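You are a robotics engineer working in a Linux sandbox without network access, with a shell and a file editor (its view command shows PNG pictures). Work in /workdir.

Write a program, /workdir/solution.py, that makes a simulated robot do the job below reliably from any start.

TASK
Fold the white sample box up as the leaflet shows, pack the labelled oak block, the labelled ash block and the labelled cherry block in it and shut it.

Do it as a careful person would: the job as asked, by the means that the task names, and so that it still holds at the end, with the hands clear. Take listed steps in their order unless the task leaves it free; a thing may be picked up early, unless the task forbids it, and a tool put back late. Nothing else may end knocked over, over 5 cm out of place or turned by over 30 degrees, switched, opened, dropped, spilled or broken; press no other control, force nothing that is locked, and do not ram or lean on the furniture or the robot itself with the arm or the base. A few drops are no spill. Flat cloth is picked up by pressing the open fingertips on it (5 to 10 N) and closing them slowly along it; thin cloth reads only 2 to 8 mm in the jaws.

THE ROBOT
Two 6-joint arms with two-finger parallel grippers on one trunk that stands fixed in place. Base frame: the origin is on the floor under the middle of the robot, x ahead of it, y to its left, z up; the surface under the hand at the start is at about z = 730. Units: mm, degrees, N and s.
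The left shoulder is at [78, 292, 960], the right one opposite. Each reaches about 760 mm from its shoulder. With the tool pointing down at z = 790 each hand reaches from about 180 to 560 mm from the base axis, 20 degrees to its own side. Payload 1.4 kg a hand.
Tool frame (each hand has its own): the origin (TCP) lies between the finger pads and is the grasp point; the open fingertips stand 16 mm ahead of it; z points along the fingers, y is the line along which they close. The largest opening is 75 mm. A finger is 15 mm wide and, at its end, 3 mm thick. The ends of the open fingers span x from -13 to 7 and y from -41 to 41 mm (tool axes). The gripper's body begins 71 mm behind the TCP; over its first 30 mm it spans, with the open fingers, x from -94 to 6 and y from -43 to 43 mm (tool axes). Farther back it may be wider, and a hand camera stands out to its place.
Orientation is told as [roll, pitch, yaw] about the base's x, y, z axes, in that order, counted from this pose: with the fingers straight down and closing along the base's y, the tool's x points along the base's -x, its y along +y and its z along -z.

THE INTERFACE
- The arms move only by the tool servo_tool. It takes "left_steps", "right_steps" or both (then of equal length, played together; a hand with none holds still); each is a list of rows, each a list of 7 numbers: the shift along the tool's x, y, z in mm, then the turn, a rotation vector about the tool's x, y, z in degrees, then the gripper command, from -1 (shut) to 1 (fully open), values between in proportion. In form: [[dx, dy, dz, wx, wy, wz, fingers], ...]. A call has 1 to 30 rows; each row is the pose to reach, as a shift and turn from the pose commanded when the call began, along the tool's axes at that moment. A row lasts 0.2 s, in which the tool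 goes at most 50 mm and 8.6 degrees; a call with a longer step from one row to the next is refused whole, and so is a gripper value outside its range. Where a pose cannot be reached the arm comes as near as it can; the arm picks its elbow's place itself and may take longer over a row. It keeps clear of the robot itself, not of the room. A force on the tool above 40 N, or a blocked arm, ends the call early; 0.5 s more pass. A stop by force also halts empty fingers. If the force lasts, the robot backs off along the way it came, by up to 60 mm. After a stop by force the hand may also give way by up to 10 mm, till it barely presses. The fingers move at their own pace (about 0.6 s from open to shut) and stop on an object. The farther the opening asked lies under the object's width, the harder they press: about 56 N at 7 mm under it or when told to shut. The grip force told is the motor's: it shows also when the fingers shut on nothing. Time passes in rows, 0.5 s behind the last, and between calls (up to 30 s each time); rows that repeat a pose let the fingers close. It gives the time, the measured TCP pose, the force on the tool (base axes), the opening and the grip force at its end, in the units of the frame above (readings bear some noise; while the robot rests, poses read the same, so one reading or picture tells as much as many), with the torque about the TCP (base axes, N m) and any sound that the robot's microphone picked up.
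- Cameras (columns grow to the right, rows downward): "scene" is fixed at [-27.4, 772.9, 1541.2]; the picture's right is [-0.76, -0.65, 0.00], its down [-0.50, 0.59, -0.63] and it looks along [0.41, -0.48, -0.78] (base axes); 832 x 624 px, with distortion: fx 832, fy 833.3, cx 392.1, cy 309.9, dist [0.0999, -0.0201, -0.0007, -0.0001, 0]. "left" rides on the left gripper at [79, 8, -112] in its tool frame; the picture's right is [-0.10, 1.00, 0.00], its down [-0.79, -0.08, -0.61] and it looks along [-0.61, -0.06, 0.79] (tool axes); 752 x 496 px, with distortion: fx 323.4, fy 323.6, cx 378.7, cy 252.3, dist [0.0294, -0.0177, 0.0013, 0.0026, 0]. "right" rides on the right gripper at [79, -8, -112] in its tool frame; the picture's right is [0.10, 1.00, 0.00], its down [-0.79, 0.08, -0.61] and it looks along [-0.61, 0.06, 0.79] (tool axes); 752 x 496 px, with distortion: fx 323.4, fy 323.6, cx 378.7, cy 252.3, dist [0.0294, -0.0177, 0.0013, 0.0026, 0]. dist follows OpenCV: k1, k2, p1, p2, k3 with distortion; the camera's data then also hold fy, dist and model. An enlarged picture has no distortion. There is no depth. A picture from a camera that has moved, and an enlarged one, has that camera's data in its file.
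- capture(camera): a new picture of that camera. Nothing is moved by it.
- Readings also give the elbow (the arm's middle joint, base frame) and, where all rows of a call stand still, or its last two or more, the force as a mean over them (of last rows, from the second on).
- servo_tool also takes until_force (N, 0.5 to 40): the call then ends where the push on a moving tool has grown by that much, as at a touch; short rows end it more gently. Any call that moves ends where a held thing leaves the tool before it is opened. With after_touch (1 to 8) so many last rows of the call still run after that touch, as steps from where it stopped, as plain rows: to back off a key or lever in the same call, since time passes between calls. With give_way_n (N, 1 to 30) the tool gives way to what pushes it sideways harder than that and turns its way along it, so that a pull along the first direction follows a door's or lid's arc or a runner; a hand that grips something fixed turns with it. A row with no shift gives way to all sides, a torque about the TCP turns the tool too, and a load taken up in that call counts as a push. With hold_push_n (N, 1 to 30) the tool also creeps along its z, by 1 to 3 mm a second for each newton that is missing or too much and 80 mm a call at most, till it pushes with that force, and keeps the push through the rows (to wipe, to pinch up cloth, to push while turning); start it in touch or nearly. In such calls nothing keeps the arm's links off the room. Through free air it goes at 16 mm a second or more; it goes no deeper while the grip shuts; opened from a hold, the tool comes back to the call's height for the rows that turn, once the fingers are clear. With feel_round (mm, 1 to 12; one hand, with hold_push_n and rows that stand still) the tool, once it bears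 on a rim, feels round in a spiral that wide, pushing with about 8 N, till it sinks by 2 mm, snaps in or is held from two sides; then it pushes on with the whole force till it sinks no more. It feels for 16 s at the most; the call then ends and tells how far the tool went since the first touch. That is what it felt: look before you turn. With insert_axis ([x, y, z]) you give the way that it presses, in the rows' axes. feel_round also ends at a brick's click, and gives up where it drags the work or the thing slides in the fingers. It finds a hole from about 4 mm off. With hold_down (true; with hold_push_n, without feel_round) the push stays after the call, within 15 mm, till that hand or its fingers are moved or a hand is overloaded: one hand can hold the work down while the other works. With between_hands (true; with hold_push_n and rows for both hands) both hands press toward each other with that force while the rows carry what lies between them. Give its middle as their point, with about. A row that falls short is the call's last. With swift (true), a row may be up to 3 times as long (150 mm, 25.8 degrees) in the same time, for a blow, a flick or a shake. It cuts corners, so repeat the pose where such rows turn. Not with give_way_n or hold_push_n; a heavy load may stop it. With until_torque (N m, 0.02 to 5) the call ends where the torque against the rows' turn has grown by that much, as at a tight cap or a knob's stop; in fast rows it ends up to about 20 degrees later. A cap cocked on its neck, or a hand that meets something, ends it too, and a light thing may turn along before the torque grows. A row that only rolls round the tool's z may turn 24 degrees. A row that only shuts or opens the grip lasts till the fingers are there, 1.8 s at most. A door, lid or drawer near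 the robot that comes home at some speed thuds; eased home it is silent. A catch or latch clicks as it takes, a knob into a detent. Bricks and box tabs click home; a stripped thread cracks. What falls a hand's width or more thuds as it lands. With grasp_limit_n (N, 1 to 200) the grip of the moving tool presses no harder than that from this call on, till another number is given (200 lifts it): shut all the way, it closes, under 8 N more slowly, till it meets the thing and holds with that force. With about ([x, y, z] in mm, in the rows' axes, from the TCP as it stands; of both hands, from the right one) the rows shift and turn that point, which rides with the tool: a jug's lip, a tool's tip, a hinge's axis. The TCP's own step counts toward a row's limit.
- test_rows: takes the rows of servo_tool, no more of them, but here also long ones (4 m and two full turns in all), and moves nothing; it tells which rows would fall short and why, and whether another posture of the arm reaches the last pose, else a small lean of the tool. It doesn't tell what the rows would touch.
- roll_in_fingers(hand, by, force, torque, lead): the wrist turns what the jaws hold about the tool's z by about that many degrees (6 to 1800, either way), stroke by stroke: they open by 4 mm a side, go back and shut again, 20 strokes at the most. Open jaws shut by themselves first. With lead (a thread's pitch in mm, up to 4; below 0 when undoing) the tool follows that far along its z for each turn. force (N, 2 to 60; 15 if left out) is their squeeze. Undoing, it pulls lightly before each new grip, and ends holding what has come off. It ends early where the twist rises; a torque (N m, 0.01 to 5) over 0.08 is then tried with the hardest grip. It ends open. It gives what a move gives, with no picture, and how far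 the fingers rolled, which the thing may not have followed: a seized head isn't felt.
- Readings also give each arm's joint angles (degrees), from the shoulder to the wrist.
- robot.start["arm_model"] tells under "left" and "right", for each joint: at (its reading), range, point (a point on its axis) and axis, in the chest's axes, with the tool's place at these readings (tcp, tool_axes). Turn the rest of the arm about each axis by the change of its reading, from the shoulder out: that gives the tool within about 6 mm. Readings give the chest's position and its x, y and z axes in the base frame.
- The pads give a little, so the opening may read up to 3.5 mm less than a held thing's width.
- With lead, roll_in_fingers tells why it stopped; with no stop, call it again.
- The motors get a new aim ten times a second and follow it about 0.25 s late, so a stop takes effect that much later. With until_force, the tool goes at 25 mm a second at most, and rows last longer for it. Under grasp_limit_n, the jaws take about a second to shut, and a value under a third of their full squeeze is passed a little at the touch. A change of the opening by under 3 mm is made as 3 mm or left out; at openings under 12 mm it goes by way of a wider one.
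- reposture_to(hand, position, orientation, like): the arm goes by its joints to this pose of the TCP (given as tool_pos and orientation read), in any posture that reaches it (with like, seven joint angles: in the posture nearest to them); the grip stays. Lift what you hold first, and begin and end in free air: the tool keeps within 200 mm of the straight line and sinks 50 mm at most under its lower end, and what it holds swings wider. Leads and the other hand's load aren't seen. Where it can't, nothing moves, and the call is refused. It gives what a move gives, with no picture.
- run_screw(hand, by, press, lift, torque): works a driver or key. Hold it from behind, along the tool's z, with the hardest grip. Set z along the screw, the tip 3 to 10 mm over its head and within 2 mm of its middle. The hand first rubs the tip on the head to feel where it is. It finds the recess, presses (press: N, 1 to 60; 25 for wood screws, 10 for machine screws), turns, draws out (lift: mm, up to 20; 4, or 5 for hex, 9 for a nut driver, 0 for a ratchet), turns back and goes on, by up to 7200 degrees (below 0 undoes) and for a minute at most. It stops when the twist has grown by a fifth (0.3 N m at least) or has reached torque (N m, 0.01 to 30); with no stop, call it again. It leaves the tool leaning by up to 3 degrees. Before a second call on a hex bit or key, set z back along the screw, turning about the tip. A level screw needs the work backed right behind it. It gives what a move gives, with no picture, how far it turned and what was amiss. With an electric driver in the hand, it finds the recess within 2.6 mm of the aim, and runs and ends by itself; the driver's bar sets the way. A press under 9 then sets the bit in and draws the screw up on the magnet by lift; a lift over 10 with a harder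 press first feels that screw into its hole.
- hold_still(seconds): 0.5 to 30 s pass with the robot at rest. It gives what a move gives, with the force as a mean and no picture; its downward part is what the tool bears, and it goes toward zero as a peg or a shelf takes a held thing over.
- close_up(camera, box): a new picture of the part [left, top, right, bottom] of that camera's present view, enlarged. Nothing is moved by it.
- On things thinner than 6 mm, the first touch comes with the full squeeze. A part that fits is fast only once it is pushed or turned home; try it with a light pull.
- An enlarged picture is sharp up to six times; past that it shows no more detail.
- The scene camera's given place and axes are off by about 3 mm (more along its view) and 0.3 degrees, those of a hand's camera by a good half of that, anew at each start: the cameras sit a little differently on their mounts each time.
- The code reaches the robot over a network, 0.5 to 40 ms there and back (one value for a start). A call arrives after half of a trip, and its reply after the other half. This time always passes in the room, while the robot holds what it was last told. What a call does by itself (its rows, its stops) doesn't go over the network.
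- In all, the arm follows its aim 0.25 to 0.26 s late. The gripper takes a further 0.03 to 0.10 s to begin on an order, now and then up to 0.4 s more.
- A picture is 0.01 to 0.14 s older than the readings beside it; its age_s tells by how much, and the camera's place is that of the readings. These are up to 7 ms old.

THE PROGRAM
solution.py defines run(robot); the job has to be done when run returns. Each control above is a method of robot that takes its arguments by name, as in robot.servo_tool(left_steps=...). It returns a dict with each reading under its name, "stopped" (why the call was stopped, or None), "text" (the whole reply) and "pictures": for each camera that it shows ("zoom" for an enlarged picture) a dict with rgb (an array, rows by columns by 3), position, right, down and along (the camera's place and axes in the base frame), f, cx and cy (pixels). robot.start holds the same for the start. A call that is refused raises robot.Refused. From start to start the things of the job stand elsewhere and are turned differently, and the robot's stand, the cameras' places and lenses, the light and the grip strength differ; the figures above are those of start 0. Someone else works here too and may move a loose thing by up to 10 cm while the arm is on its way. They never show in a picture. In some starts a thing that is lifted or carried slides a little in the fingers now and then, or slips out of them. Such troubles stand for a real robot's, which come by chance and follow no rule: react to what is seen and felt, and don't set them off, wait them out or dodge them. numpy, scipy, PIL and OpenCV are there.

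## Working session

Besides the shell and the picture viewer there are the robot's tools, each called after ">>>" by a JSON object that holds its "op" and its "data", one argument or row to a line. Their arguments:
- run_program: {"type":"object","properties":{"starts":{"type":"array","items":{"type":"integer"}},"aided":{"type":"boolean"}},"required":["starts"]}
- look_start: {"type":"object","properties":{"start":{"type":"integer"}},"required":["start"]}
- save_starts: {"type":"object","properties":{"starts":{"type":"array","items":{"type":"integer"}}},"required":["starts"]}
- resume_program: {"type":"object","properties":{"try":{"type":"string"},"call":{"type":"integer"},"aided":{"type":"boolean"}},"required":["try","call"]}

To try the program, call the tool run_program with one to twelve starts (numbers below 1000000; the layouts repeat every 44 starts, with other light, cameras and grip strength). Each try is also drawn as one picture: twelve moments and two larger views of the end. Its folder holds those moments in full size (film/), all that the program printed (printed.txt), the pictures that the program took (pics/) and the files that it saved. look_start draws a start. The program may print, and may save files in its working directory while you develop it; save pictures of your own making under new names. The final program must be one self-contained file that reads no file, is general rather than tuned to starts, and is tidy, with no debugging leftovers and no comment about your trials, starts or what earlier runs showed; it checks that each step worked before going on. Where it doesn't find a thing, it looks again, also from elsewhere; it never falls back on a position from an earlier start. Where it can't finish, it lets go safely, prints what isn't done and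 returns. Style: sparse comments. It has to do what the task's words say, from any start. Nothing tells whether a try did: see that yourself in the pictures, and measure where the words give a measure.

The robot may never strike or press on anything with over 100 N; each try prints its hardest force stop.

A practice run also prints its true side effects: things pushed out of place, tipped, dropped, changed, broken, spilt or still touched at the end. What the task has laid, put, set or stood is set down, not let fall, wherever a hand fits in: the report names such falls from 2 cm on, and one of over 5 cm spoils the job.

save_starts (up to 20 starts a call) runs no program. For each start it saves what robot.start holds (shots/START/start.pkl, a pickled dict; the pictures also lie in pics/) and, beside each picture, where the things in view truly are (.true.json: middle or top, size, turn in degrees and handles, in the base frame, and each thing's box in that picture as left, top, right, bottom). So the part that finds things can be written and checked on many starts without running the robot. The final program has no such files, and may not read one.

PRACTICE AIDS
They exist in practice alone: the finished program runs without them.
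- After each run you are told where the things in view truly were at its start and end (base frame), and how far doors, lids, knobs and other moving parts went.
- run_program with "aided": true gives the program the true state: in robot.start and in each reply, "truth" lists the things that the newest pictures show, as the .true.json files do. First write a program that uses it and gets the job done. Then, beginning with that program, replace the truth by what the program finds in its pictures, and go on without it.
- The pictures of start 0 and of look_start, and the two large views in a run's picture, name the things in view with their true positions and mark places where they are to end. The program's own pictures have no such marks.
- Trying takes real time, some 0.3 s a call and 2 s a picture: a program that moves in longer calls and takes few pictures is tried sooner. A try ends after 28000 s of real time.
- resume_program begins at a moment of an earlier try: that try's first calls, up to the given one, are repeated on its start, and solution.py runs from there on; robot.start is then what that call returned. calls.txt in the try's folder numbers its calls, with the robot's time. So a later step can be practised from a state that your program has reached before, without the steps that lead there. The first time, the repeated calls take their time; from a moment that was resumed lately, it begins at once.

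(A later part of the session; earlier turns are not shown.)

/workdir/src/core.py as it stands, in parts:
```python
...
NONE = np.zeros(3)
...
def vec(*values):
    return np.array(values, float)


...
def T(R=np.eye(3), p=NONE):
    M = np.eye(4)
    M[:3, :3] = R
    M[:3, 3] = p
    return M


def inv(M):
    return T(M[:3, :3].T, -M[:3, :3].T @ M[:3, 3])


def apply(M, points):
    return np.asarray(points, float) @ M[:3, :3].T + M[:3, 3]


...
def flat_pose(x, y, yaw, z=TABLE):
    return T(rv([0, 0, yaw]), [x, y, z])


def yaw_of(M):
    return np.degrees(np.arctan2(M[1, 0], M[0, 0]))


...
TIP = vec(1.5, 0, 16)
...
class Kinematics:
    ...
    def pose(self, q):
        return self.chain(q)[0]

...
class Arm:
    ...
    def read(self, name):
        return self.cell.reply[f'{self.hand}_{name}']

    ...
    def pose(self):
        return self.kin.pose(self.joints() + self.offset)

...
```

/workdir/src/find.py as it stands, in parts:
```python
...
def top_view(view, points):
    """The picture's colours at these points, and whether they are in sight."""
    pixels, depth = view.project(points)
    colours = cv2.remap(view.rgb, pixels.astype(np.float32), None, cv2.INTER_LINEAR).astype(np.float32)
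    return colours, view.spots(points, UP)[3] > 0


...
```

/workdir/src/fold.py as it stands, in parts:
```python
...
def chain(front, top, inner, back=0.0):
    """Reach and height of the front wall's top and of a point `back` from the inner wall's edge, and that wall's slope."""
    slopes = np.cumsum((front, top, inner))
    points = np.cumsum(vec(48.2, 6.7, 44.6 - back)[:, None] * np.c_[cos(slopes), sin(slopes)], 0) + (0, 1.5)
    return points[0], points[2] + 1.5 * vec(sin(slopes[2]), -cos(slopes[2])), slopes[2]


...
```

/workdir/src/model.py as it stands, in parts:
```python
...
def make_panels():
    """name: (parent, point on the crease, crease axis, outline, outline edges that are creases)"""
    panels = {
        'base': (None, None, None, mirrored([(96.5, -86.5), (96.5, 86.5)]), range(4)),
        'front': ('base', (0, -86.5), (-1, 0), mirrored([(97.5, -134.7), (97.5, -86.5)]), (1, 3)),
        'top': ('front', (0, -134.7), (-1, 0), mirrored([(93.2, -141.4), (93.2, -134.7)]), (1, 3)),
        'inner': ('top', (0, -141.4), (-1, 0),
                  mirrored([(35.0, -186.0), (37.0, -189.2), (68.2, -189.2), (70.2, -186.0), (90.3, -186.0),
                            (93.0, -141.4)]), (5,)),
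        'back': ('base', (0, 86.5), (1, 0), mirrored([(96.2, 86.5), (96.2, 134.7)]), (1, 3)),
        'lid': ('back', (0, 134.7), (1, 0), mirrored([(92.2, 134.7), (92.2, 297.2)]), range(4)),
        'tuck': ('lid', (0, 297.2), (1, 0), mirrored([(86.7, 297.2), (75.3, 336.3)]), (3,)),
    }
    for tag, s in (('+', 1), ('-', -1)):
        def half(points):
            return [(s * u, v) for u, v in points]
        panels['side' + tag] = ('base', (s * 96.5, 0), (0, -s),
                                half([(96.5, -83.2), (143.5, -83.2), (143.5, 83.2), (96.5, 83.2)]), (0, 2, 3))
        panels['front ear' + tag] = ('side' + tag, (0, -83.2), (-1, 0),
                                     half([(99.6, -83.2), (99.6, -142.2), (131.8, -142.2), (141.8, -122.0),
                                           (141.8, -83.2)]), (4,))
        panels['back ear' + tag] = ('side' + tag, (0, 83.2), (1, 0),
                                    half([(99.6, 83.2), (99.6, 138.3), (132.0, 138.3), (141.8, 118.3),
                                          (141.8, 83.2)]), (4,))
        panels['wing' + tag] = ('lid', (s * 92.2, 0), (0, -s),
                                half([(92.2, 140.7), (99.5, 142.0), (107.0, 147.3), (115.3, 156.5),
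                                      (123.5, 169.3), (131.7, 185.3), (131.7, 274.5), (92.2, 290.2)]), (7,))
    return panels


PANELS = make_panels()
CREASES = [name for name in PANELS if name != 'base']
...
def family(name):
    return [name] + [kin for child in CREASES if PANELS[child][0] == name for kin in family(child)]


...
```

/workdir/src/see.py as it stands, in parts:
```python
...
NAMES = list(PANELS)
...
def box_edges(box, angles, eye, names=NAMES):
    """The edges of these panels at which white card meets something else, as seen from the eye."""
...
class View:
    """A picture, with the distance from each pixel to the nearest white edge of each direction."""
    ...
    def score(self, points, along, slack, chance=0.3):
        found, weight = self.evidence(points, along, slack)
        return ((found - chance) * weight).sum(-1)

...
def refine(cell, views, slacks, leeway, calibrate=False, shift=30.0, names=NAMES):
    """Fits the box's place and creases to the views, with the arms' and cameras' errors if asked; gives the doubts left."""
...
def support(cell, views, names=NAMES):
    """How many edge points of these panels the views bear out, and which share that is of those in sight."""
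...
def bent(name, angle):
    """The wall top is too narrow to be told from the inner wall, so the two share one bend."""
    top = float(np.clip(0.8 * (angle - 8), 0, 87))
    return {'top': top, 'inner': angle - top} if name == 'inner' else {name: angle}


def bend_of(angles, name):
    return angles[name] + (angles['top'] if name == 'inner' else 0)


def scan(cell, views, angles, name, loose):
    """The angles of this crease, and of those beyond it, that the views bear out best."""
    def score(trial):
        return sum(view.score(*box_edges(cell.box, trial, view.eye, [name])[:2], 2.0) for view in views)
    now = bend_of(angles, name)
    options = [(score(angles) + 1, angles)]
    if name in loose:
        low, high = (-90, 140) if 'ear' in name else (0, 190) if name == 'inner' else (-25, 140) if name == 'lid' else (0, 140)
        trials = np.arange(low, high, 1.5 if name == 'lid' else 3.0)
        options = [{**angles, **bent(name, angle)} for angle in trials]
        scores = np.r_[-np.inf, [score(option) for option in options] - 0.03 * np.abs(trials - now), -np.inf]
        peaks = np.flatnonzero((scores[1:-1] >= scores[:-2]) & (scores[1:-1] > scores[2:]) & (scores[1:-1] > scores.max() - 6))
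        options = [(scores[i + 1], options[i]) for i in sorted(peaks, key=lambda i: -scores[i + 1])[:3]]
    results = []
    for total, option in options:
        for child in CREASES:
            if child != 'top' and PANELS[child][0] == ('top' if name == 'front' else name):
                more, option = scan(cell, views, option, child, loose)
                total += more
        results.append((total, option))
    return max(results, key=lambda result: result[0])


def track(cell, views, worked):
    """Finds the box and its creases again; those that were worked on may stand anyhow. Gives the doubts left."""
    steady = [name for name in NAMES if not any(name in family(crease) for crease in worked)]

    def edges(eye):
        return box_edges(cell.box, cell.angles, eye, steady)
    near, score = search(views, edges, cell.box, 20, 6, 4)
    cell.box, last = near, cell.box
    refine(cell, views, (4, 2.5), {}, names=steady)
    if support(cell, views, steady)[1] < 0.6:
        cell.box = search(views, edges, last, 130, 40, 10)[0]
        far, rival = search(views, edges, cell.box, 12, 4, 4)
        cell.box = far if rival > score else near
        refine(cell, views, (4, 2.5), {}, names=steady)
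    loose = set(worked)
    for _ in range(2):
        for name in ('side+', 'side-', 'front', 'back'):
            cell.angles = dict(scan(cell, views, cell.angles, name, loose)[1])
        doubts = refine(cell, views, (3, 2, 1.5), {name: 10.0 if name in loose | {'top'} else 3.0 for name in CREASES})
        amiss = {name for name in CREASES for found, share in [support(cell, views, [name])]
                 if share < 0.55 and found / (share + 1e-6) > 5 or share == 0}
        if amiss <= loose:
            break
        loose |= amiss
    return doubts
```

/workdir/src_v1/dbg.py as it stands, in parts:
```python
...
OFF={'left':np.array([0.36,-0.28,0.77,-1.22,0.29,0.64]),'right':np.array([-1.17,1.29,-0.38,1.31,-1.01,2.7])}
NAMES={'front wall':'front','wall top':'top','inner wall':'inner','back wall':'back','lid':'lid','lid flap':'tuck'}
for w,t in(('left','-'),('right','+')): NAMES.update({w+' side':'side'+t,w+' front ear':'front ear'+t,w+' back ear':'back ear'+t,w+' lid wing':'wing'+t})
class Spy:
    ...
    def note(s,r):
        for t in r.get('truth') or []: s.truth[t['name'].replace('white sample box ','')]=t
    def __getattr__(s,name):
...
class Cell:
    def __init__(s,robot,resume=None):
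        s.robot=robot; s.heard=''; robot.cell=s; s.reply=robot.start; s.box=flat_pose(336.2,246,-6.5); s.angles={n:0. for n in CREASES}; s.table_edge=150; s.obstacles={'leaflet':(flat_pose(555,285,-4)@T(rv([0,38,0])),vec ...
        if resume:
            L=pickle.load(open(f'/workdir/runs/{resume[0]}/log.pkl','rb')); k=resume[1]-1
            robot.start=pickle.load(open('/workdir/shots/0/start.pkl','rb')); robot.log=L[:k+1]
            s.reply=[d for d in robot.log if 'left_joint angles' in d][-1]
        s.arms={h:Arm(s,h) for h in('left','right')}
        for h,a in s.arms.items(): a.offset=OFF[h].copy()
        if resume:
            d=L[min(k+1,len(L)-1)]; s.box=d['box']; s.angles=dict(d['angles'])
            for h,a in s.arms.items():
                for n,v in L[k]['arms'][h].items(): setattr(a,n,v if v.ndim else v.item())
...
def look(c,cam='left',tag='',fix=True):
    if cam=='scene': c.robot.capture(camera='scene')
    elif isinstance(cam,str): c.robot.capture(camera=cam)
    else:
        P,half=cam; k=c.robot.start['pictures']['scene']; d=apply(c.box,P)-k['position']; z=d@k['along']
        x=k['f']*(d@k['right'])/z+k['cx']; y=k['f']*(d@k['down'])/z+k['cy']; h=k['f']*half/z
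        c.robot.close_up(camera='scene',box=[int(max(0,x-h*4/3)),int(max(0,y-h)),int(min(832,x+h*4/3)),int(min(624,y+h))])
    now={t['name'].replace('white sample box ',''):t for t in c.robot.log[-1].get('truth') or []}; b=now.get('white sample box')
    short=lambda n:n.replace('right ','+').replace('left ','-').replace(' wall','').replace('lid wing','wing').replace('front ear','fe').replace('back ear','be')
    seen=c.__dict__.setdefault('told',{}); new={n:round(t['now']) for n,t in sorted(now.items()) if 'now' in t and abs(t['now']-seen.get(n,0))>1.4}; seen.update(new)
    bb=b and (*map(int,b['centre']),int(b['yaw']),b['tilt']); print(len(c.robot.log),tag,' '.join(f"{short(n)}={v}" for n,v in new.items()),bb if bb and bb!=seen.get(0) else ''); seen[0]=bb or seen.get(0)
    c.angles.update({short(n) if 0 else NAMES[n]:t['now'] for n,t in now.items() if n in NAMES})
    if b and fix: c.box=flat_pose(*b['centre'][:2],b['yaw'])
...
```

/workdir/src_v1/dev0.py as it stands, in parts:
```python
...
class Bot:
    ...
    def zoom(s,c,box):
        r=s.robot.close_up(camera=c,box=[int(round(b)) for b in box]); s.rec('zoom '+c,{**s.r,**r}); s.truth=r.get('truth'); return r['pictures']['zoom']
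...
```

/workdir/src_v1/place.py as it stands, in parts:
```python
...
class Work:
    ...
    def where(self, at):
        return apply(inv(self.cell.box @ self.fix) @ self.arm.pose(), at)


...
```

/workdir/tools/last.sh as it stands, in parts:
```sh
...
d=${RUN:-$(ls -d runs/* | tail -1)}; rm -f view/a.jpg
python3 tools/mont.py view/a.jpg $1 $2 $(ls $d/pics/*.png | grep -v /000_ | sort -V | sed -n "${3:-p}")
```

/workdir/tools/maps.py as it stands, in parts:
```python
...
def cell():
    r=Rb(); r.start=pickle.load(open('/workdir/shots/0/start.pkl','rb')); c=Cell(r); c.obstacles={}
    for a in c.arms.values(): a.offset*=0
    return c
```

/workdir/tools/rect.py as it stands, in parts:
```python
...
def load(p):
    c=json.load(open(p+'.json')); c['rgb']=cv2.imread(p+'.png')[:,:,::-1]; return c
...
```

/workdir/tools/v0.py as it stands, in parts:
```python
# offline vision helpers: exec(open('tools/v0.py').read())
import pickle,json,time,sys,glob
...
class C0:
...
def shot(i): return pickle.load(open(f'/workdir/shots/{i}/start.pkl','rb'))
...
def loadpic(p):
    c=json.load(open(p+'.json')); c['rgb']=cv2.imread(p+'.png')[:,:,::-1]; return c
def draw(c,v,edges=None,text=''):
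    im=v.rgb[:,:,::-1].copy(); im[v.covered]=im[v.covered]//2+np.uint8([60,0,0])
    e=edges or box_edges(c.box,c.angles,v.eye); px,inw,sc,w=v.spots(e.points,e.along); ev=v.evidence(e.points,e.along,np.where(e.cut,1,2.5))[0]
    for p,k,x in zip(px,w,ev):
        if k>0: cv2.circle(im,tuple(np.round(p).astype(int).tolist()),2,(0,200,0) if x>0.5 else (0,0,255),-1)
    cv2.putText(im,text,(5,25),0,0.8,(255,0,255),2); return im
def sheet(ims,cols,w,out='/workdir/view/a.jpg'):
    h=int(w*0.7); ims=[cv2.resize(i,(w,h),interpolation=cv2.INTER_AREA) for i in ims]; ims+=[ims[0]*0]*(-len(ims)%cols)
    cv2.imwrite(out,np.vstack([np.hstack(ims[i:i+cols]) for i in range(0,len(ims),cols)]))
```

```bash
cd /workdir; sed -i "s/^MOUNT = .*/MOUNT = {'scene': np.repeat([6.0, 0.4], 3), 'left': np.repeat([2.5, 0.2], 3), 'right': np.repeat([2.5, 0.2], 3)}/" src/see.py; cat > /tmp/t7.py <<'E'
exec(open('tools/v0.py').read())
TN={'front wall':'front','wall top':'top','inner wall':'inner','back wall':'back','lid':'lid','lid flap':'tuck'}
for w,t in(('left','-'),('right','+')): TN.update({w+' side':'side'+t,w+' front ear':'front ear'+t,w+' back ear':'back ear'+t,w+' lid wing':'wing'+t})
st=shot(0); c=C0(st); off,c.mount_errors=pickle.load(open('cal0.pkl','rb'))
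for h in off: c.arms[h].offset=off[h]
ims=[]
for run in sys.argv[1:]:
    d=f'runs/{run}_start0'; L=pickle.load(open(d+'/log.pkl','rb'))
    P=[f[:-4] for f in sorted(glob.glob(d+'/pics/*.png'),key=lambda f:int(f.split('/')[-1].split('_')[0])) if '/000_' not in f]
    C=[r for r in L if r['kind'].startswith(('capture','close_up'))]
    for r,f in zip(C[::-1],P[::-1]): r['file']=f
    ang={n:0. for n in CREASES}; box=flat_pose(336,246,-7)
    for k,r in enumerate(L):
        if 'left_joint angles' in r: c.reply=r
        if not r['kind'].startswith(('capture','close_up')): continue
        tr={t['name'].replace('white sample box ',''):t for t in r.get('truth') or []}; old=dict(ang); oldbox=box; ang.update({TN[n]:t['now'] for n,t in tr.items() if n in TN}); b=tr.get('white sample box')
        if b: box=flat_pose(*b['centre'][:2],b['yaw'])
        if 'file' not in r or not b or b['tilt']>1: continue
        name=r['kind'].split()[1]
        if name!='scene' and apply(c.arms[name].pose(),TIP)[2]<775: continue
        t=time.time(); v=View(c,name,loadpic(r['file'])); worked=[n for n in CREASES if abs(ang[n]-old[n])>4]
        worked=list({'inner' if n=='top' else n for n in worked})
        c.box=oldbox; c.angles=dict(old); db=track(c,[v],worked)
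        e=c.box[:2,3]-box[:2,3]-(-3.8,2.3); out=f"{run}/{k+1} {name[0]} box {e[0]:.0f} {e[1]:.0f} {yaw_of(c.box)-yaw_of(box):.0f} sup %.0f %.2f |"%support(c,[v]); bad=np.abs(e).max()>5
        for n in CREASES:
            if n=='top': continue
            err=bend_of(c.angles,n)-bend_of(ang,n); f,sh=support(c,[v],[n])
            if n in worked or abs(err)>5 and f>3: out+=f' {n} {bend_of(ang,n):.0f}{err:+.1f}({db[n]:.1f};{f:.0f},{sh:.1f})'; bad|=abs(err)>8 and f>3
        print(out,'BAD'*int(bad),round(time.time()-t,1))
        if bad: ims.append(draw(c,v,text=f'{run}/{k+1}'))
if ims: sheet(ims[:9],3,620)
E
rm -f view/a.jpg; python3 /tmp/t7.py 030 035 042 057 068 069 070
```

```text
030/40 l box 3 1 -0 sup 77 0.90 | side+ 70+0.6(1.6;21,1.0) front ear+ -1-5.1(10.0;0,0.0) back ear+ -1+0.8(1.3;8,0.7)  0.6
030/97 r box -9 -3 0 sup 87 0.81 | front 0+8.9(2.4;6,0.9) inner 0-17.6(7.0;10,0.6) side- 72+24.5(0.8;29,0.9) front ear- -1-2.4(1.0;9,0.7) back ear- -1-8.3(10.0;0,0.0) BAD 0.7
030/109 l box -0 1 0 sup 69 0.99 |  0.4
030/135 l box -6 18 -1 sup 23 0.57 | back 0+45.2(9.6;3,0.8) BAD 0.4
030/148 l box 3 -3 -1 sup 66 0.97 |  0.5
030/159 r box -1 -0 -0 sup 58 0.96 | front ear- 75+0.1(1.0;8,1.0)  0.5
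030/162 s box -2 1 -1 sup 181 0.90 |  0.4
035/165 l box -2 -0 -1 sup 86 0.89 | back ear- 79+1.0(4.6;9,1.0)  0.5
035/175 l box 2 -1 -1 sup 119 0.88 | inner 0+6.6(2.9;7,1.0) side+ 71-0.6(0.7;27,1.0)  0.4
035/187 l box 5 -2 -1 sup 56 0.98 | front ear+ 88-0.7(0.8;12,1.0)  0.5
035/200 r box -0 -1 0 sup 143 0.94 | back ear+ 82-121.1(10.0;6,0.9) front ear- 83+2.0(3.2;11,1.0) BAD 0.4
035/210 l box 2 0 -1 sup 118 0.97 | side+ 71-0.3(0.7;28,1.0)  0.4
035/233 r box -1 -2 -1 sup 103 0.91 |  0.3
035/235 r box -1 1 -0 sup 86 0.91 |  0.6
035/237 r box -2 2 -0 sup 46 0.99 |  0.5
035/240 r box 2 -1 -1 sup 103 0.90 |  0.4
035/252 r box 0 1 -0 sup 88 0.92 | front 34+1.1(1.2;11,1.0) inner 22-2.3(6.4;14,1.0)  0.4
035/254 r box -2 3 0 sup 49 0.78 | front 67-0.5(1.6;7,0.9)  0.8
035/256 r box -12 6 0 sup 42 0.87 | front 100-3.1(2.0;6,0.9) inner 31+4.5(7.7;15,0.8) front ear+ 128-34.3(2.2;8,1.0) front ear- 117+10.3(2.2;4,1.0) BAD 1.1
035/259 r box 2 -1 -1 sup 122 0.76 | front 49+1.8(1.1;17,0.5) inner 10-3.9(6.4;22,1.0) front ear+ 88+1.8(1.0;9,0.7) front ear- 83+1.4(0.7;17,1.0)  0.9
035/267 r box 25 87 -2 sup 9 0.16 | front 104-68.2(8.6;0,0.0) inner 32+22.5(9.7;9,0.3) front ear+ 140-64.7(10.0;0,0.0) front ear- 130-36.6(10.0;0,0.0) BAD 1.0
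035/269 r box -8 -0 0 sup 56 0.82 | front 109-11.6(8.7;10,0.9) inner 35+153.7(10.0;12,0.9) front ear+ 152-12.9(9.9;6,0.5) front ear- 145-63.7(10.0;3,0.5) BAD 0.7
035/271 r box -10 1 -0 sup 57 0.95 | inner 12+3.5(8.3;9,1.0) side+ 59+1.2(10.0;7,0.9) BAD 0.6
035/275 r box -0 4 3 sup 41 0.33 | front 63+20.9(5.5;5,0.3) inner 12-7.8(9.2;6,0.2) front ear+ 88+51.8(9.6;2,0.6) front ear- 84+0.0(1.2;1,0.8) BAD 0.7
035/278 s box -1 1 -1 sup 175 0.89 |  0.3
042/290 l box -1 -1 -0 sup 93 0.98 |  0.5
042/307 l box -1 0 -0 sup 147 0.94 | side- 81+1.5(0.6;39,1.0) back ear- 80+0.4(1.2;8,0.9)  0.6
042/316 l box 1 2 -0 sup 166 0.94 | side+ 92+1.0(0.6;45,1.0)  0.8
042/334 l box 1 -0 -0 sup 145 0.89 | side- 81+1.8(0.6;37,1.0) front ear- 78+1.7(1.0;7,0.9)  0.7
042/343 l box 1 -0 -1 sup 164 0.95 | side- 81-5.2(1.3;26,0.9)  0.7
042/377 r box -1 1 -0 sup 63 0.83 |  0.8
042/399 r box -1 1 -0 sup 56 0.89 | front 16-1.6(3.4;3,1.0) inner 34+0.6(6.9;13,1.0)  1.1
042/410 l box 2 0 -0 sup 156 0.96 |  0.7
042/421 r box -3 2 -0 sup 46 0.79 | front 42+14.2(5.6;8,0.7) inner 72-58.9(9.0;8,1.0) BAD 1.2
042/424 r box -2 19 1 sup 58 0.73 | front 50-47.7(6.8;13,0.7) inner 87+2.4(10.0;12,0.5) BAD 0.7
042/427 r box -1 -18 1 sup 78 0.81 | front 66+22.4(1.2;20,0.9) inner 104+81.9(7.1;0,0.0) front ear- 90-3.0(1.3;0,0.0) BAD 1.1
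042/441 r box 2 18 1 sup 59 0.71 | front 50+35.8(2.6;20,0.8) inner 93+94.7(7.1;4,1.0) side- 81+4.7(9.9;0,0.0) front ear- 80+0.9(1.8;3,0.3) BAD 0.9
042/444 s box -1 0 -0 sup 265 0.97 |  0.4
057/386 l box 16 40 -0 sup 104 0.83 | front 20-17.4(9.3;6,1.0) inner 23+75.5(7.4;9,0.6) lid 0+41.7(5.1;8,0.7) wing- 0+43.7(9.8;5,0.6) BAD 1.4
057/422 r box -2 -2 0 sup 76 0.85 | inner 179+9.8(10.0;10,0.6) BAD 1.3
057/435 l box 3 -0 -1 sup 168 0.80 | inner 179-118.7(6.2;15,0.5) BAD 0.9
057/445 l box -2 -3 -0 sup 120 0.76 |  0.6
057/474 l box 2 0 -0 sup 32 0.98 |  0.6
057/491 l box 1 1 -1 sup 55 0.99 | wing+ 58+0.3(2.2;22,1.0)  0.5
057/502 l box 3 -2 1 sup 71 0.81 | wing- 0+84.0(1.4;11,1.0) BAD 0.5
057/519 l box 22 3 -1 sup 31 0.64 | wing+ 58+32.1(1.5;15,0.5) BAD 0.6
057/531 l box 5 3 -1 sup 146 0.71 | front 90-13.2(4.4;17,1.0) inner 179-38.8(9.9;10,0.9) back ear+ 87+6.6(3.4;4,0.7) wing+ 58+16.1(7.4;5,0.3) BAD 1.1
057/560 l box -2 1 -1 sup 45 0.98 | wing- 19+4.2(4.1;18,1.0)  0.7
057/578 l box -2 2 0 sup 68 0.98 | wing- 95+2.2(0.9;38,1.0)  0.6
057/590 l box 2 -1 -1 sup 153 0.84 |  1.0
057/619 l box -2 3 -0 sup 74 0.98 | tuck 101+1.4(2.1;35,1.0)  0.5
057/622 s box -1 1 -0 sup 299 0.88 | inner 179-122.3(5.8;19,0.6) BAD 0.3
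068/570 l box 5 3 -0 sup 40 0.89 | wing+ 24+2.1(2.9;23,1.0)  0.5
068/571 l box 3 2 -1 sup 40 0.90 |  0.5
068/582 l box 1 1 -0 sup 87 0.97 | wing+ 32+0.6(1.7;25,1.0)  0.4
068/594 l box 2 4 -1 sup 39 0.98 | wing+ 38+1.2(3.3;24,1.0)  0.7
068/611 l box 17 7 -1 sup 49 0.53 | wing+ 62+31.2(1.3;23,0.5) BAD 0.9
068/623 l box -3 2 0 sup 72 0.97 | tuck 6+1.3(4.2;26,1.0)  0.5
068/634 l box -2 3 -0 sup 72 0.97 |  0.4
068/645 l box -3 2 -1 sup 74 0.96 | tuck 25+1.6(2.7;28,1.0)  0.5
068/656 l box -3 3 -1 sup 71 0.96 | tuck 36+1.4(2.2;26,1.0)  0.5
068/671 l box -4 1 0 sup 74 0.74 | tuck 76+0.8(1.6;25,0.5)  0.5
068/688 l box -1 1 0 sup 149 0.93 | tuck 99+1.1(1.1;50,1.0)  0.5
069/688 l box -1 1 0 sup 148 0.92 | tuck 99+1.1(1.1;50,1.0)  0.4
069/699 l box 3 -1 -1 sup 109 0.87 | tuck 99-51.1(8.4;8,0.5) BAD 0.9
069/743 r box 2 2 -0 sup 72 0.97 |  0.5
069/757 s box -1 1 -0 sup 275 0.86 | inner 179-81.8(8.0;14,0.6) back 25-0.0(1.4;10,1.0) lid 11-0.0(1.7;43,0.9) front ear+ 90-14.1(2.2;4,0.8) wing+ 62+2.4(2.9;14,0.6) BAD 0.8
070/757 s box -1 1 -0 sup 275 0.86 | inner 179-82.0(8.0;13,0.5) back 25+0.1(1.4;10,1.0) lid 11-0.1(1.6;43,0.9) front ear+ 90-14.2(2.2;4,0.8) wing+ 62+2.4(2.9;15,0.7) BAD 0.8
070/767 s box -15 -60 33 sup 50 0.51 | lid 32+0.3(3.1;17,0.8) BAD 1.0
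070/771 s box 13 -69 -29 sup 42 0.36 | wing- 59-47.6(3.4;9,0.4) BAD 0.9
070/776 s box -0 1 -0 sup 90 0.79 | back 90+4.7(1.6;29,1.0)  0.5
070/778 s box -2 1 -0 sup 173 0.91 | inner 179-129.2(6.3;12,0.7) lid 31+52.8(1.5;8,1.0) side+ 92-16.6(7.2;3,0.8) wing+ 108-44.6(10.0;0,0.0) wing- 111-41.5(2.1;7,0.8) BAD 0.8
070/780 s box -2 1 -0 sup 165 0.90 | inner 179-130.2(6.6;9,0.6) lid 46+37.8(1.6;5,1.0) side+ 92-13.3(5.7;4,0.8) wing- 112-42.0(2.3;11,0.9) BAD 0.6
070/782 s box -2 1 0 sup 132 0.90 | inner 179-128.6(7.3;7,0.6) lid 65-2.6(2.6;0,0.0) side+ 92-14.6(4.7;5,0.8) BAD 0.6
070/784 s box -1 1 0 sup 106 0.88 | wing+ 89+31.6(9.9;7,0.9) wing- 87+24.4(10.0;0,0.0) BAD 0.3
070/788 s box -0 0 -2 sup 35 0.92 | lid 92-4.4(2.9;4,0.8)  0.6
070/790 s box -2 1 -1 sup 153 0.90 | lid 92-8.1(1.4;5,1.0) tuck 100+6.1(10.0;4,0.9) side+ 91-8.6(3.5;4,0.6) wing- 88-17.1(2.0;6,1.0) BAD 0.6
070/792 s box -2 1 -1 sup 152 0.90 | lid 92-8.2(1.4;5,1.0) tuck 100+9.1(10.0;4,0.9) side+ 91-8.8(3.6;4,0.7) wing- 88-17.0(2.0;6,1.0) BAD 0.6
```

```bash
cd /workdir; sed -i "s|        if 'file' not in r or|        if os.environ.get('ONLY') and f'{run}/{k+1}' not in os.environ['ONLY'].split(): continue\n        if 'file' not in r or|; s/^TN=/import os\nTN=/; s/        if bad: ims/        if bad or os.environ.get('ONLY'): ims/" /tmp/t7.py; ONLY="030/97 035/200 057/386 057/435 057/502 057/531 068/611 069/699 069/757" python3 /tmp/t7.py 030 035 057 068 069 > /dev/null
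```

```text
(no output)
```

View /workdir/view/a.jpg

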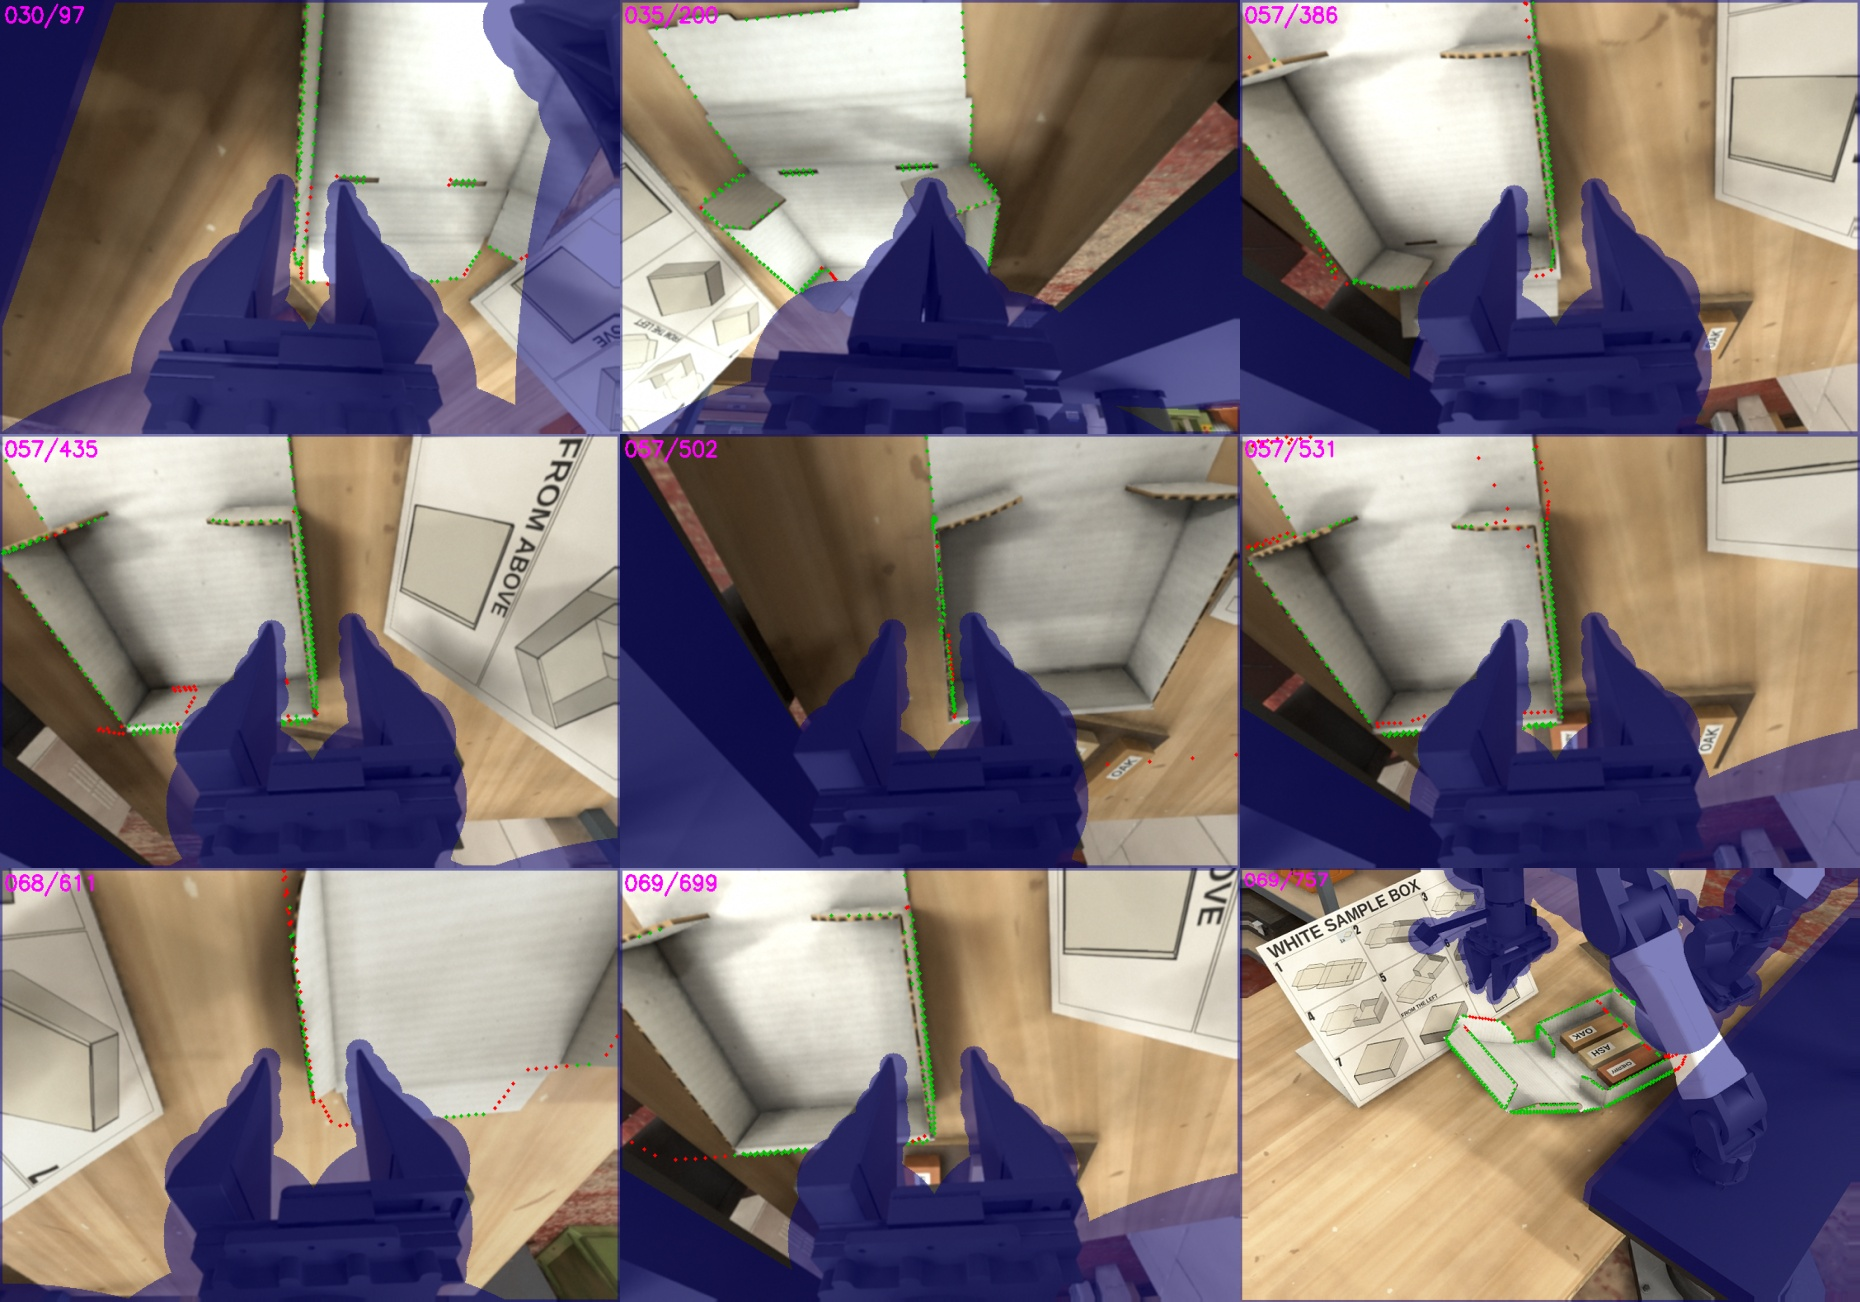

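```bash
cd /workdir
for r in 039 042 057; do echo "### $r"; sed -n '/^RESUME=(/,$p' runs/${r}_start0/solution.py; done; grep -n -A16 "def run(self, " runs/039_start0/solution.py | sed -n '/def run(self, ajar/,/^--/p' | head -30; grep -A22 "^def fold_flap" runs/039_start0/solution.py; cat runs/039_start0/printed.txt | head -30
```

```text
### 039
RESUME=('038_start0',146)
def main(c):
    for t in (5,15,30,30): fold_flap(c,'side-',138,t)
### 042
RESUME=('041_start0',290)
def main(c):
    for name in ('back ear-','front ear-'): fold_ear(c,name)
    square_sides(c)
    raise_front(c)
    roll_front(c)
    for a in c.arms.values(): park(c,a)
    look(c,((0,-30,20),170))
### 057
RESUME=('051_start0',386)
def main(c):
    c.spy=lambda *a:None
    roll_front(c)
    fold_flap(c,'wing+',160,4)
    fold_flap(c,'wing-',160,4)
    fold_flap(c,'tuck',172,4)
    for a in c.arms.values(): park(c,a)
    look(c,((0,100,20),240))
887:    def run(self, ajar, over, moment, dwell):
888-        L, push = self.length, 9 - self.tilt / 9
889-
890-        def bending(angle):
891-            return self.behind(angle, moment * np.clip((angle - ajar) / (ajar + 15), 0, 1))
892-        if ajar < 40:
893-            below = min(L * sin(ajar), 8)
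894-            press = 3.0 * (below < 8)
895-            self.stand(self.edge(ajar, below, gap=9), 2 * press)
896-            self.go(pressing(self.edge(ajar, below, 0), press, -2 * self.out), step=4)
897-            angles = ajar + np.linspace(0, 1, 8) ** 1.5 * (55 - ajar)
898-            aims = [self.edge(a, below + 0.1 * (a - ajar), min(push, 1.2 * moment / L / sin(a))) for a in angles]
899-            aims[0] = aims[0]._replace(force=aims[0].force - press * UP)
900-        else:
901-            self.stand(self.edge(ajar, 18, gap=12), 0)
902-            aims = [self.edge(ajar, 18)]
903-        self.go(*aims, *map(bending, np.linspace(max(70, ajar + 10), over - 15, 6)), self.behind(over, 1.3 * moment))
--
def fold_flap(cell, name, over, dwell):
    crease, out, length, span, moment, spots = FLAPS[name]

    def ways(kind, leans, tilts=(0,)):
        return [kind(cell, arm, crease, out, length, shift, flip, lean, tilt) for arm in cell.arms.values()
                for shift in np.linspace(-span, span, 5) for flip in (1, -1) for lean in leans for tilt in tilts]
    hooking = Job(cell, ways(Hook, (0, -10, 10), (8, 22)), family(name), [{name: a} for a in (60, 100, 150)], spots)
    level = -4.0
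    for _ in range(1):
        if cell.angles[name] > 178:
            return
        if cell.angles[name] < 3.5:
            pinching = Job(cell, ways(Pinch, (0,)), family(name))
            pinch = arrange(cell, Both(pinching, hooking)).work
            level += np.clip((62 - pinch.run(level)) / 6, -1.2, 1.5)
            cell.check(pinch.arm)
        if cell.angles[name] >= 3.5:
            choice = arrange(cell, hooking, 3.0)
            with_hold(cell, choice, NONE, lambda: choice.work.run(cell.angles[name], over, moment, dwell))
            cell.check(choice.work.arm)


class Both:
score 9 Hook right [-96.5 -60.    0. ] 8 [0.  1.  0.2] hold [ 0. 45.  3.] [ 0.  0. -1.] -18.0
157  -fe=-2 -side=136 -be=-2 +side=88 +be=-40 +fe=-40 ([341.0, 203.0, 731.0], 33.0, 0)
   over [-23.1  20.3] [ 3.5 -1.2 -0.5]
159  -fe=-3 -side=136 -be=-3 +side=88 +be=-40 +fe=-40 ([341.0, 203.0, 731.0], 33.0, 0)
162  -fe=-1 -side=79 +side=88 +be=-40 -be=-1 +fe=-40 ([341.0, 203.0, 732.0], 33.0, 0)
score 10 Hook right [-96.5 -60.    0. ] 8 [0.  1.  0.2] hold [25. 45.  3.] [ 0.  0. -1.] -18.0
170  -fe=-3 -side=136 +side=88 +be=-40 -be=-3 +fe=-40 ([341.0, 203.0, 731.0], 33.0, 0)
   over [-21.9  19.9] [ 4.1 -1.  -1.8]
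172  -fe=-5 -side=137 +side=88 +be=-40 -be=-5 +fe=-40 ([341.0, 203.0, 731.0], 33.0, 0)
175  +side=88 -fe=-1 -side=80 +be=-40 -be=-1 +fe=-40 ([341.0, 203.0, 732.0], 33.0, 0)
score 10 Hook right [-96.5 -60.    0. ] 8 [0.  1.  0.2] hold [25. 45.  3.] [ 0.  0. -1.] -18.0
184  -fe=-3 -side=136 +side=88 +be=-40 -be=-3 +fe=-40 ([341.0, 203.0, 731.0], 33.0, 0)
   over [-22.1  19.6] [ 4.3 -0.4 -2.9]
186  -fe=-5 -side=137 +side=88 +be=-40 -be=-5 +fe=-40 ([341.0, 204.0, 731.0], 33.0, 0)
189  +side=88 -fe=-1 -side=81 +be=-40 -be=-1 +fe=-40 ([341.0, 204.0, 732.0], 33.0, 0)
score 9 Hook right [-96.5 -60.    0. ] 8 [0.  1.  0.2] hold [25. 45.  3.] [ 0.  0. -1.] -18.0
197  -fe=-3 -side=136 +side=88 +be=-40 -be=-3 +fe=-40 ([341.0, 204.0, 731.0], 33.0, 0)
   over [-22.3  19.9] [ 4.5 -0.1 -3.4]
199  -fe=-6 -side=137 +side=88 +be=-40 -be=-6 +fe=-40 ([341.0, 204.0, 731.0], 33.0, 0)
202  +side=88 -fe=-1 -side=81 +be=-40 -be=-1 +fe=-40 ([341.0, 204.0, 732.0], 33.0, 0)
```

```bash
cd /workdir; cat runs/070_start0/pics/$(ls runs/070_start0/pics | grep zoom.json | head -1); python3 - <<'E'
import re
# ---- see.py: fair scan, only named creases are loose
s=open('src/see.py').read()
s=s.replace("""        return sum(view.score(*box_edges(cell.box, trial, view.eye, [name])[:2], 2.0) for view in views)
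    now = bend_of(angles, name)
    options = [(score(angles) + 1, angles)]
""","""        return sum(view.score(*box_edges(cell.box, trial, view.eye, names)[:2], 2.0) for view in views)
    names = [other for other in NAMES if not any(other in family(crease) for crease in loose if crease in family(name)[1:])]
    now, options = bend_of(angles, name), [angles]
""")
a=s.index("        options = [(scores[i + 1], options[i])"); b=s.index("def track(")
s=s[:a]+'''        options = [options[i] for i in sorted(peaks, key=lambda i: -scores[i + 1])[:3]]
    for child in family(name)[1:]:
        if child != 'top' and PANELS[child][0] in (name, 'top'):
            options = [scan(cell, views, option, child, loose) for option in options]
    names = NAMES
    return max(options, key=score) if len(options) > 1 else options[0]


'''+s[b:]
a=s.index("    loose = set(worked)")
s=s[:a]+'''    loose = set(worked)
    for _ in range(2):
        for name in ('side+', 'side-', 'front', 'back'):
            cell.angles = dict(scan(cell, views, cell.angles, name, loose))
        leeway = {name: 10.0 if name in loose | {'top'} else 3.0 for name in CREASES if name not in cell.locked}
        doubts = refine(cell, views, (3, 2, 1.5), leeway)
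        amiss = {name for name in set(leeway) - {'top'} for found, share in [support(cell, views, [name])]
                 if share < 0.5 and found > 8 * share + 1e-3}
        if amiss <= loose:
            break
        loose |= amiss
    return doubts
'''
open('src/see.py','w').write(s)

s=open('src/find.py').read()
s+='''

Block = namedtuple('Block', 'name pose misfit')
BLOCKS = {'oak': 0.29, 'ash': 0.10, 'cherry': 0.62}  # how much redder than its label each wood is
BLOCK, LABEL, LABEL_PLACE, BOARD = vec(110, 42, 18), vec(50, 18), 20.0, vec(140, 250, 12)


def colour_at(view, frame, xs, ys):
    colours, seen = top_view(view, apply(frame, np.stack(np.meshgrid(xs, ys, [0.0]), -1)[:, :, 0]))
    return np.log(colours[seen] + 8) if seen.any() else np.full((1, 3), np.nan)


def block_under(view, label, misfit):
    """The block that bears this label, if it is one; the label lies nearer to one end."""
    def median(frame, xs, ys):
        return np.median(colour_at(view, frame, xs, ys), 0)
    paper, rim = colour_at(view, label, np.arange(-22, 23.0), np.arange(-6, 7.0)), np.arange(-20, 21.0, 2)
    white, wood = np.percentile(paper, 85, axis=0), [median(label, rim, (y, y + 2)) for y in (-16, 14)]
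    tint = np.nanmean(wood + [white * np.nan], 0) - white if not np.isnan(wood).all() else NONE
    if not (tint[0] - tint[2] > 0.14 and white[1] - np.percentile(paper[:, 1], 8) > 0.35) or np.abs(wood[0] - wood[1]).max() > 0.3:
        return None
    options = []
    for frame in (label, label @ flat_pose(0, 0, 180, 0)):
        along = [np.linalg.norm(median(frame, (x - 1, x, x + 1), rim * 0.7) - white - tint) for x in (-69, -55, -42, 41, 55, 69)]
        options.append((np.nan_to_num(np.minimum(along, 0.5), nan=0.2) @ (1, 1, 1, -1, -1, -1), frame))
    frame = min(options, key=lambda option: option[0])[1]
    name = min(BLOCKS, key=lambda name: abs(BLOCKS[name] - tint[0] + tint[1]))
    return Block(name, frame @ T(p=(-LABEL_PLACE, 0, -BLOCK[2] / 2)), misfit)


def find_blocks(view, middle, span, height):
    """The labelled blocks whose tops are at about this height, round the middle."""
    steps = np.arange(-span, span, 0.7)
    colours, seen = top_view(view, np.stack(np.meshgrid(middle[0] + steps, middle[1] + steps, [height]), -1)[:, :, 0])
    logs = np.log(cv2.GaussianBlur(colours, (0, 0), 1.5) + 25)
    tint, found = np.where(seen, logs[..., 2] - logs[..., 0], -9), {}
    for level in np.arange(-0.7, 0.25, 0.03):
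        for contour in cv2.findContours((tint > level).astype(np.uint8), cv2.RETR_LIST, cv2.CHAIN_APPROX_SIMPLE)[0]:
            centre, size, yaw = cv2.minAreaRect(contour)
            misfit = np.abs(np.sort(size)[::-1] * 0.7 - LABEL).sum() + 30 * (1 - cv2.contourArea(contour) / (np.prod(size) + 1))
            if misfit < 12:
                label = flat_pose(*(middle[:2] - span + 0.7 * vec(*centre)), yaw + 90 * (size[1] > size[0]), height)
                block = block_under(view, label, misfit)
                if block and misfit < found.get(block.name, block._replace(misfit=99)).misfit:
                    found[block.name] = block
    return found
'''
open('src/find.py','w').write(s)
E
cat > /tmp/t8.py <<'E'
exec(open('tools/v0.py').read())
L=pickle.load(open('layouts.pkl','rb'))
for i in range(44):
    st=shot(i); c=C0(st); out=''; t=time.time()
    for n in('right','left'):
        v=View(c,n,st['pictures'][n]); F=find_blocks(v,vec(450,-180),300,760); out+=' | '+n[0]
        for k,b in F.items():
            D=inv(L[i]['blocks'][k])@b.pose; out+=f' {k[:3]} {D[0,3]:.0f},{D[1,3]:.0f},{yaw_of(D):.0f} m{b.misfit:.0f}'
    print(i,out,round(time.time()-t,1))
E
python3 /tmp/t8.py 2>&1 | head -60
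```

```text
{"position": [-27.4, 772.9, 1541.2], "right": [-0.7599, -0.6501, 0.0], "down": [-0.5048, 0.5901, -0.6301], "along": [0.4096, -0.4788, -0.7765], "f": 1897.2, "cx": 200.5, "cy": 502.5, "age_s": 0.116}0  | r ash 15,-4,3 m3 oak 21,-7,3 m4 | l 0.9
1  | r oak 10,163,-6 m3 ash 1,4,-7 m3 | l oak -11,174,-1 m2 ash -14,18,-1 m3 0.9
2  | r oak -13,11,3 m3 ash -18,14,2 m3 | l oak -3,143,3 m3 ash 0,-12,2 m4 1.1
3  | r oak 36,-17,180 m1 ash 36,-16,-180 m3 | l oak 43,5,-179 m6 0.9
4  | r oak 5,146,0 m2 ash -2,-13,-0 m3 | l oak 39,52,3 m9 ash 44,69,4 m11 0.7
5  | r | l oak -0,23,3 m7 0.6
6  | r oak -11,186,2 m3 ash -11,30,3 m4 | l oak -13,1,-1 m3 ash -12,3,-0 m10 0.8
7  | r oak 5,-6,0 m1 ash 4,-6,0 m2 | l oak -6,-13,2 m2 ash -9,-14,2 m3 0.8
8  | r oak 16,145,-8 m2 ash 2,-12,-8 m3 | l oak 1,-32,3 m2 ash -3,-39,3 m3 1.0
9  | r oak -4,3,-1 m2 ash -3,3,-1 m2 | l oak -10,166,0 m3 ash -14,8,1 m3 0.8
10  | r oak -24,109,4 m3 ash -19,-39,4 m5 | l oak -11,-5,-2 m3 ash -8,-5,-2 m3 0.8
11  | r oak -10,3,3 m2 ash -14,3,2 m3 | l 0.7
12  | r oak -13,8,-3 m3 ash -10,9,-4 m4 | l oak 3,-3,-2 m2 ash 46,-4,178 m3 0.8
13  | r oak 5,160,-1 m3 ash 3,-0,-1 m2 | l oak -16,7,0 m3 ash -18,9,-0 m3 1.1
14  | r oak 12,134,-1 m2 ash 12,-34,-1 m4 | l oak -28,2,0 m6 ash -25,7,-1 m5 0.8
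15  | r oak -4,1,0 m2 ash -4,1,-0 m3 | l 0.8
16  | r oak 6,-21,2 m6 ash 7,-101,2 m5 | l oak 21,23,2 m4 ash 25,30,1 m5 0.8
17  | r ash 20,-9,-3 m8 oak 23,154,-2 m8 | l 0.7
18  | r oak 2,152,-2 m2 ash -1,-8,-1 m2 | l 0.9
19  | r oak 18,156,0 m4 ash 18,-5,-0 m4 | l oak 10,125,-4 m4 ash 10,-43,-4 m5 1.0
20  | r oak 32,174,0 m5 ash 41,-50,-2 m5 | l ash 6,-47,7 m4 0.8
21  | r oak -22,115,-2 m7 ash -16,-105,-1 m2 | l oak -6,-25,-2 m2 0.9
22  | r oak -13,-5,-0 m3 | l oak -14,0,2 m3 ash -18,-2,1 m4 0.9
23  | r oak -7,168,0 m3 ash -7,5,1 m2 | l 0.8
24  | r | l 0.6
25  | r oak -4,-11,2 m3 ash -7,-12,2 m3 | l 0.7
26  | r ash -34,-74,1 m9 | l oak 83,129,3 m10 0.8
27  | r oak 18,-17,2 m4 ash 22,-21,1 m5 | l oak 12,11,2 m3 ash 10,13,2 m4 0.9
28  | r oak 4,151,4 m2 ash 8,-7,4 m2 | l 0.7
29  | r oak 1,153,2 m2 ash 4,-8,2 m2 | l 0.9
30  | r oak -5,0,-1 m2 ash -5,1,-1 m3 | l oak 24,10,5 m4 ash 14,12,5 m4 0.9
31  | r oak -5,6,0 m4 ash -10,9,0 m3 | l 0.6
32  | r oak 15,-10,2 m3 | l 0.8
33  | r oak 11,149,-1 m3 ash 10,-11,-1 m3 | l oak 43,155,6 m4 ash 57,8,6 m6 0.8
34  | r | l oak 18,148,-2 m3 ash 15,-13,-2 m3 0.7
35  | r oak 13,161,1 m2 | l oak 56,28,-176 m3 0.7
36  | r ash 39,22,-0 m4 | l oak 8,6,1 m10 ash 8,10,2 m9 0.8
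37  | r oak -19,17,4 m2 ash -24,19,3 m3 | l 0.8
38  | r oak -10,-1,-1 m4 | l oak 33,-22,177 m3 ash 34,-27,177 m4 1.0
39  | r | l ash -31,-46,3 m6 0.7
40  | r ash 15,42,3 m10 | l 0.7
41  | r ash 26,-83,2 m5 | l oak -3,12,3 m2 0.8
42  | r oak 3,192,-3 m3 ash -6,28,-3 m3 | l oak -5,165,2 m4 ash -3,5,3 m4 0.8
43  | r oak -5,1,-1 m2 ash -4,2,-1 m3 | l oak -18,201,1 m2 ash -14,35,2 m3 0.8
```

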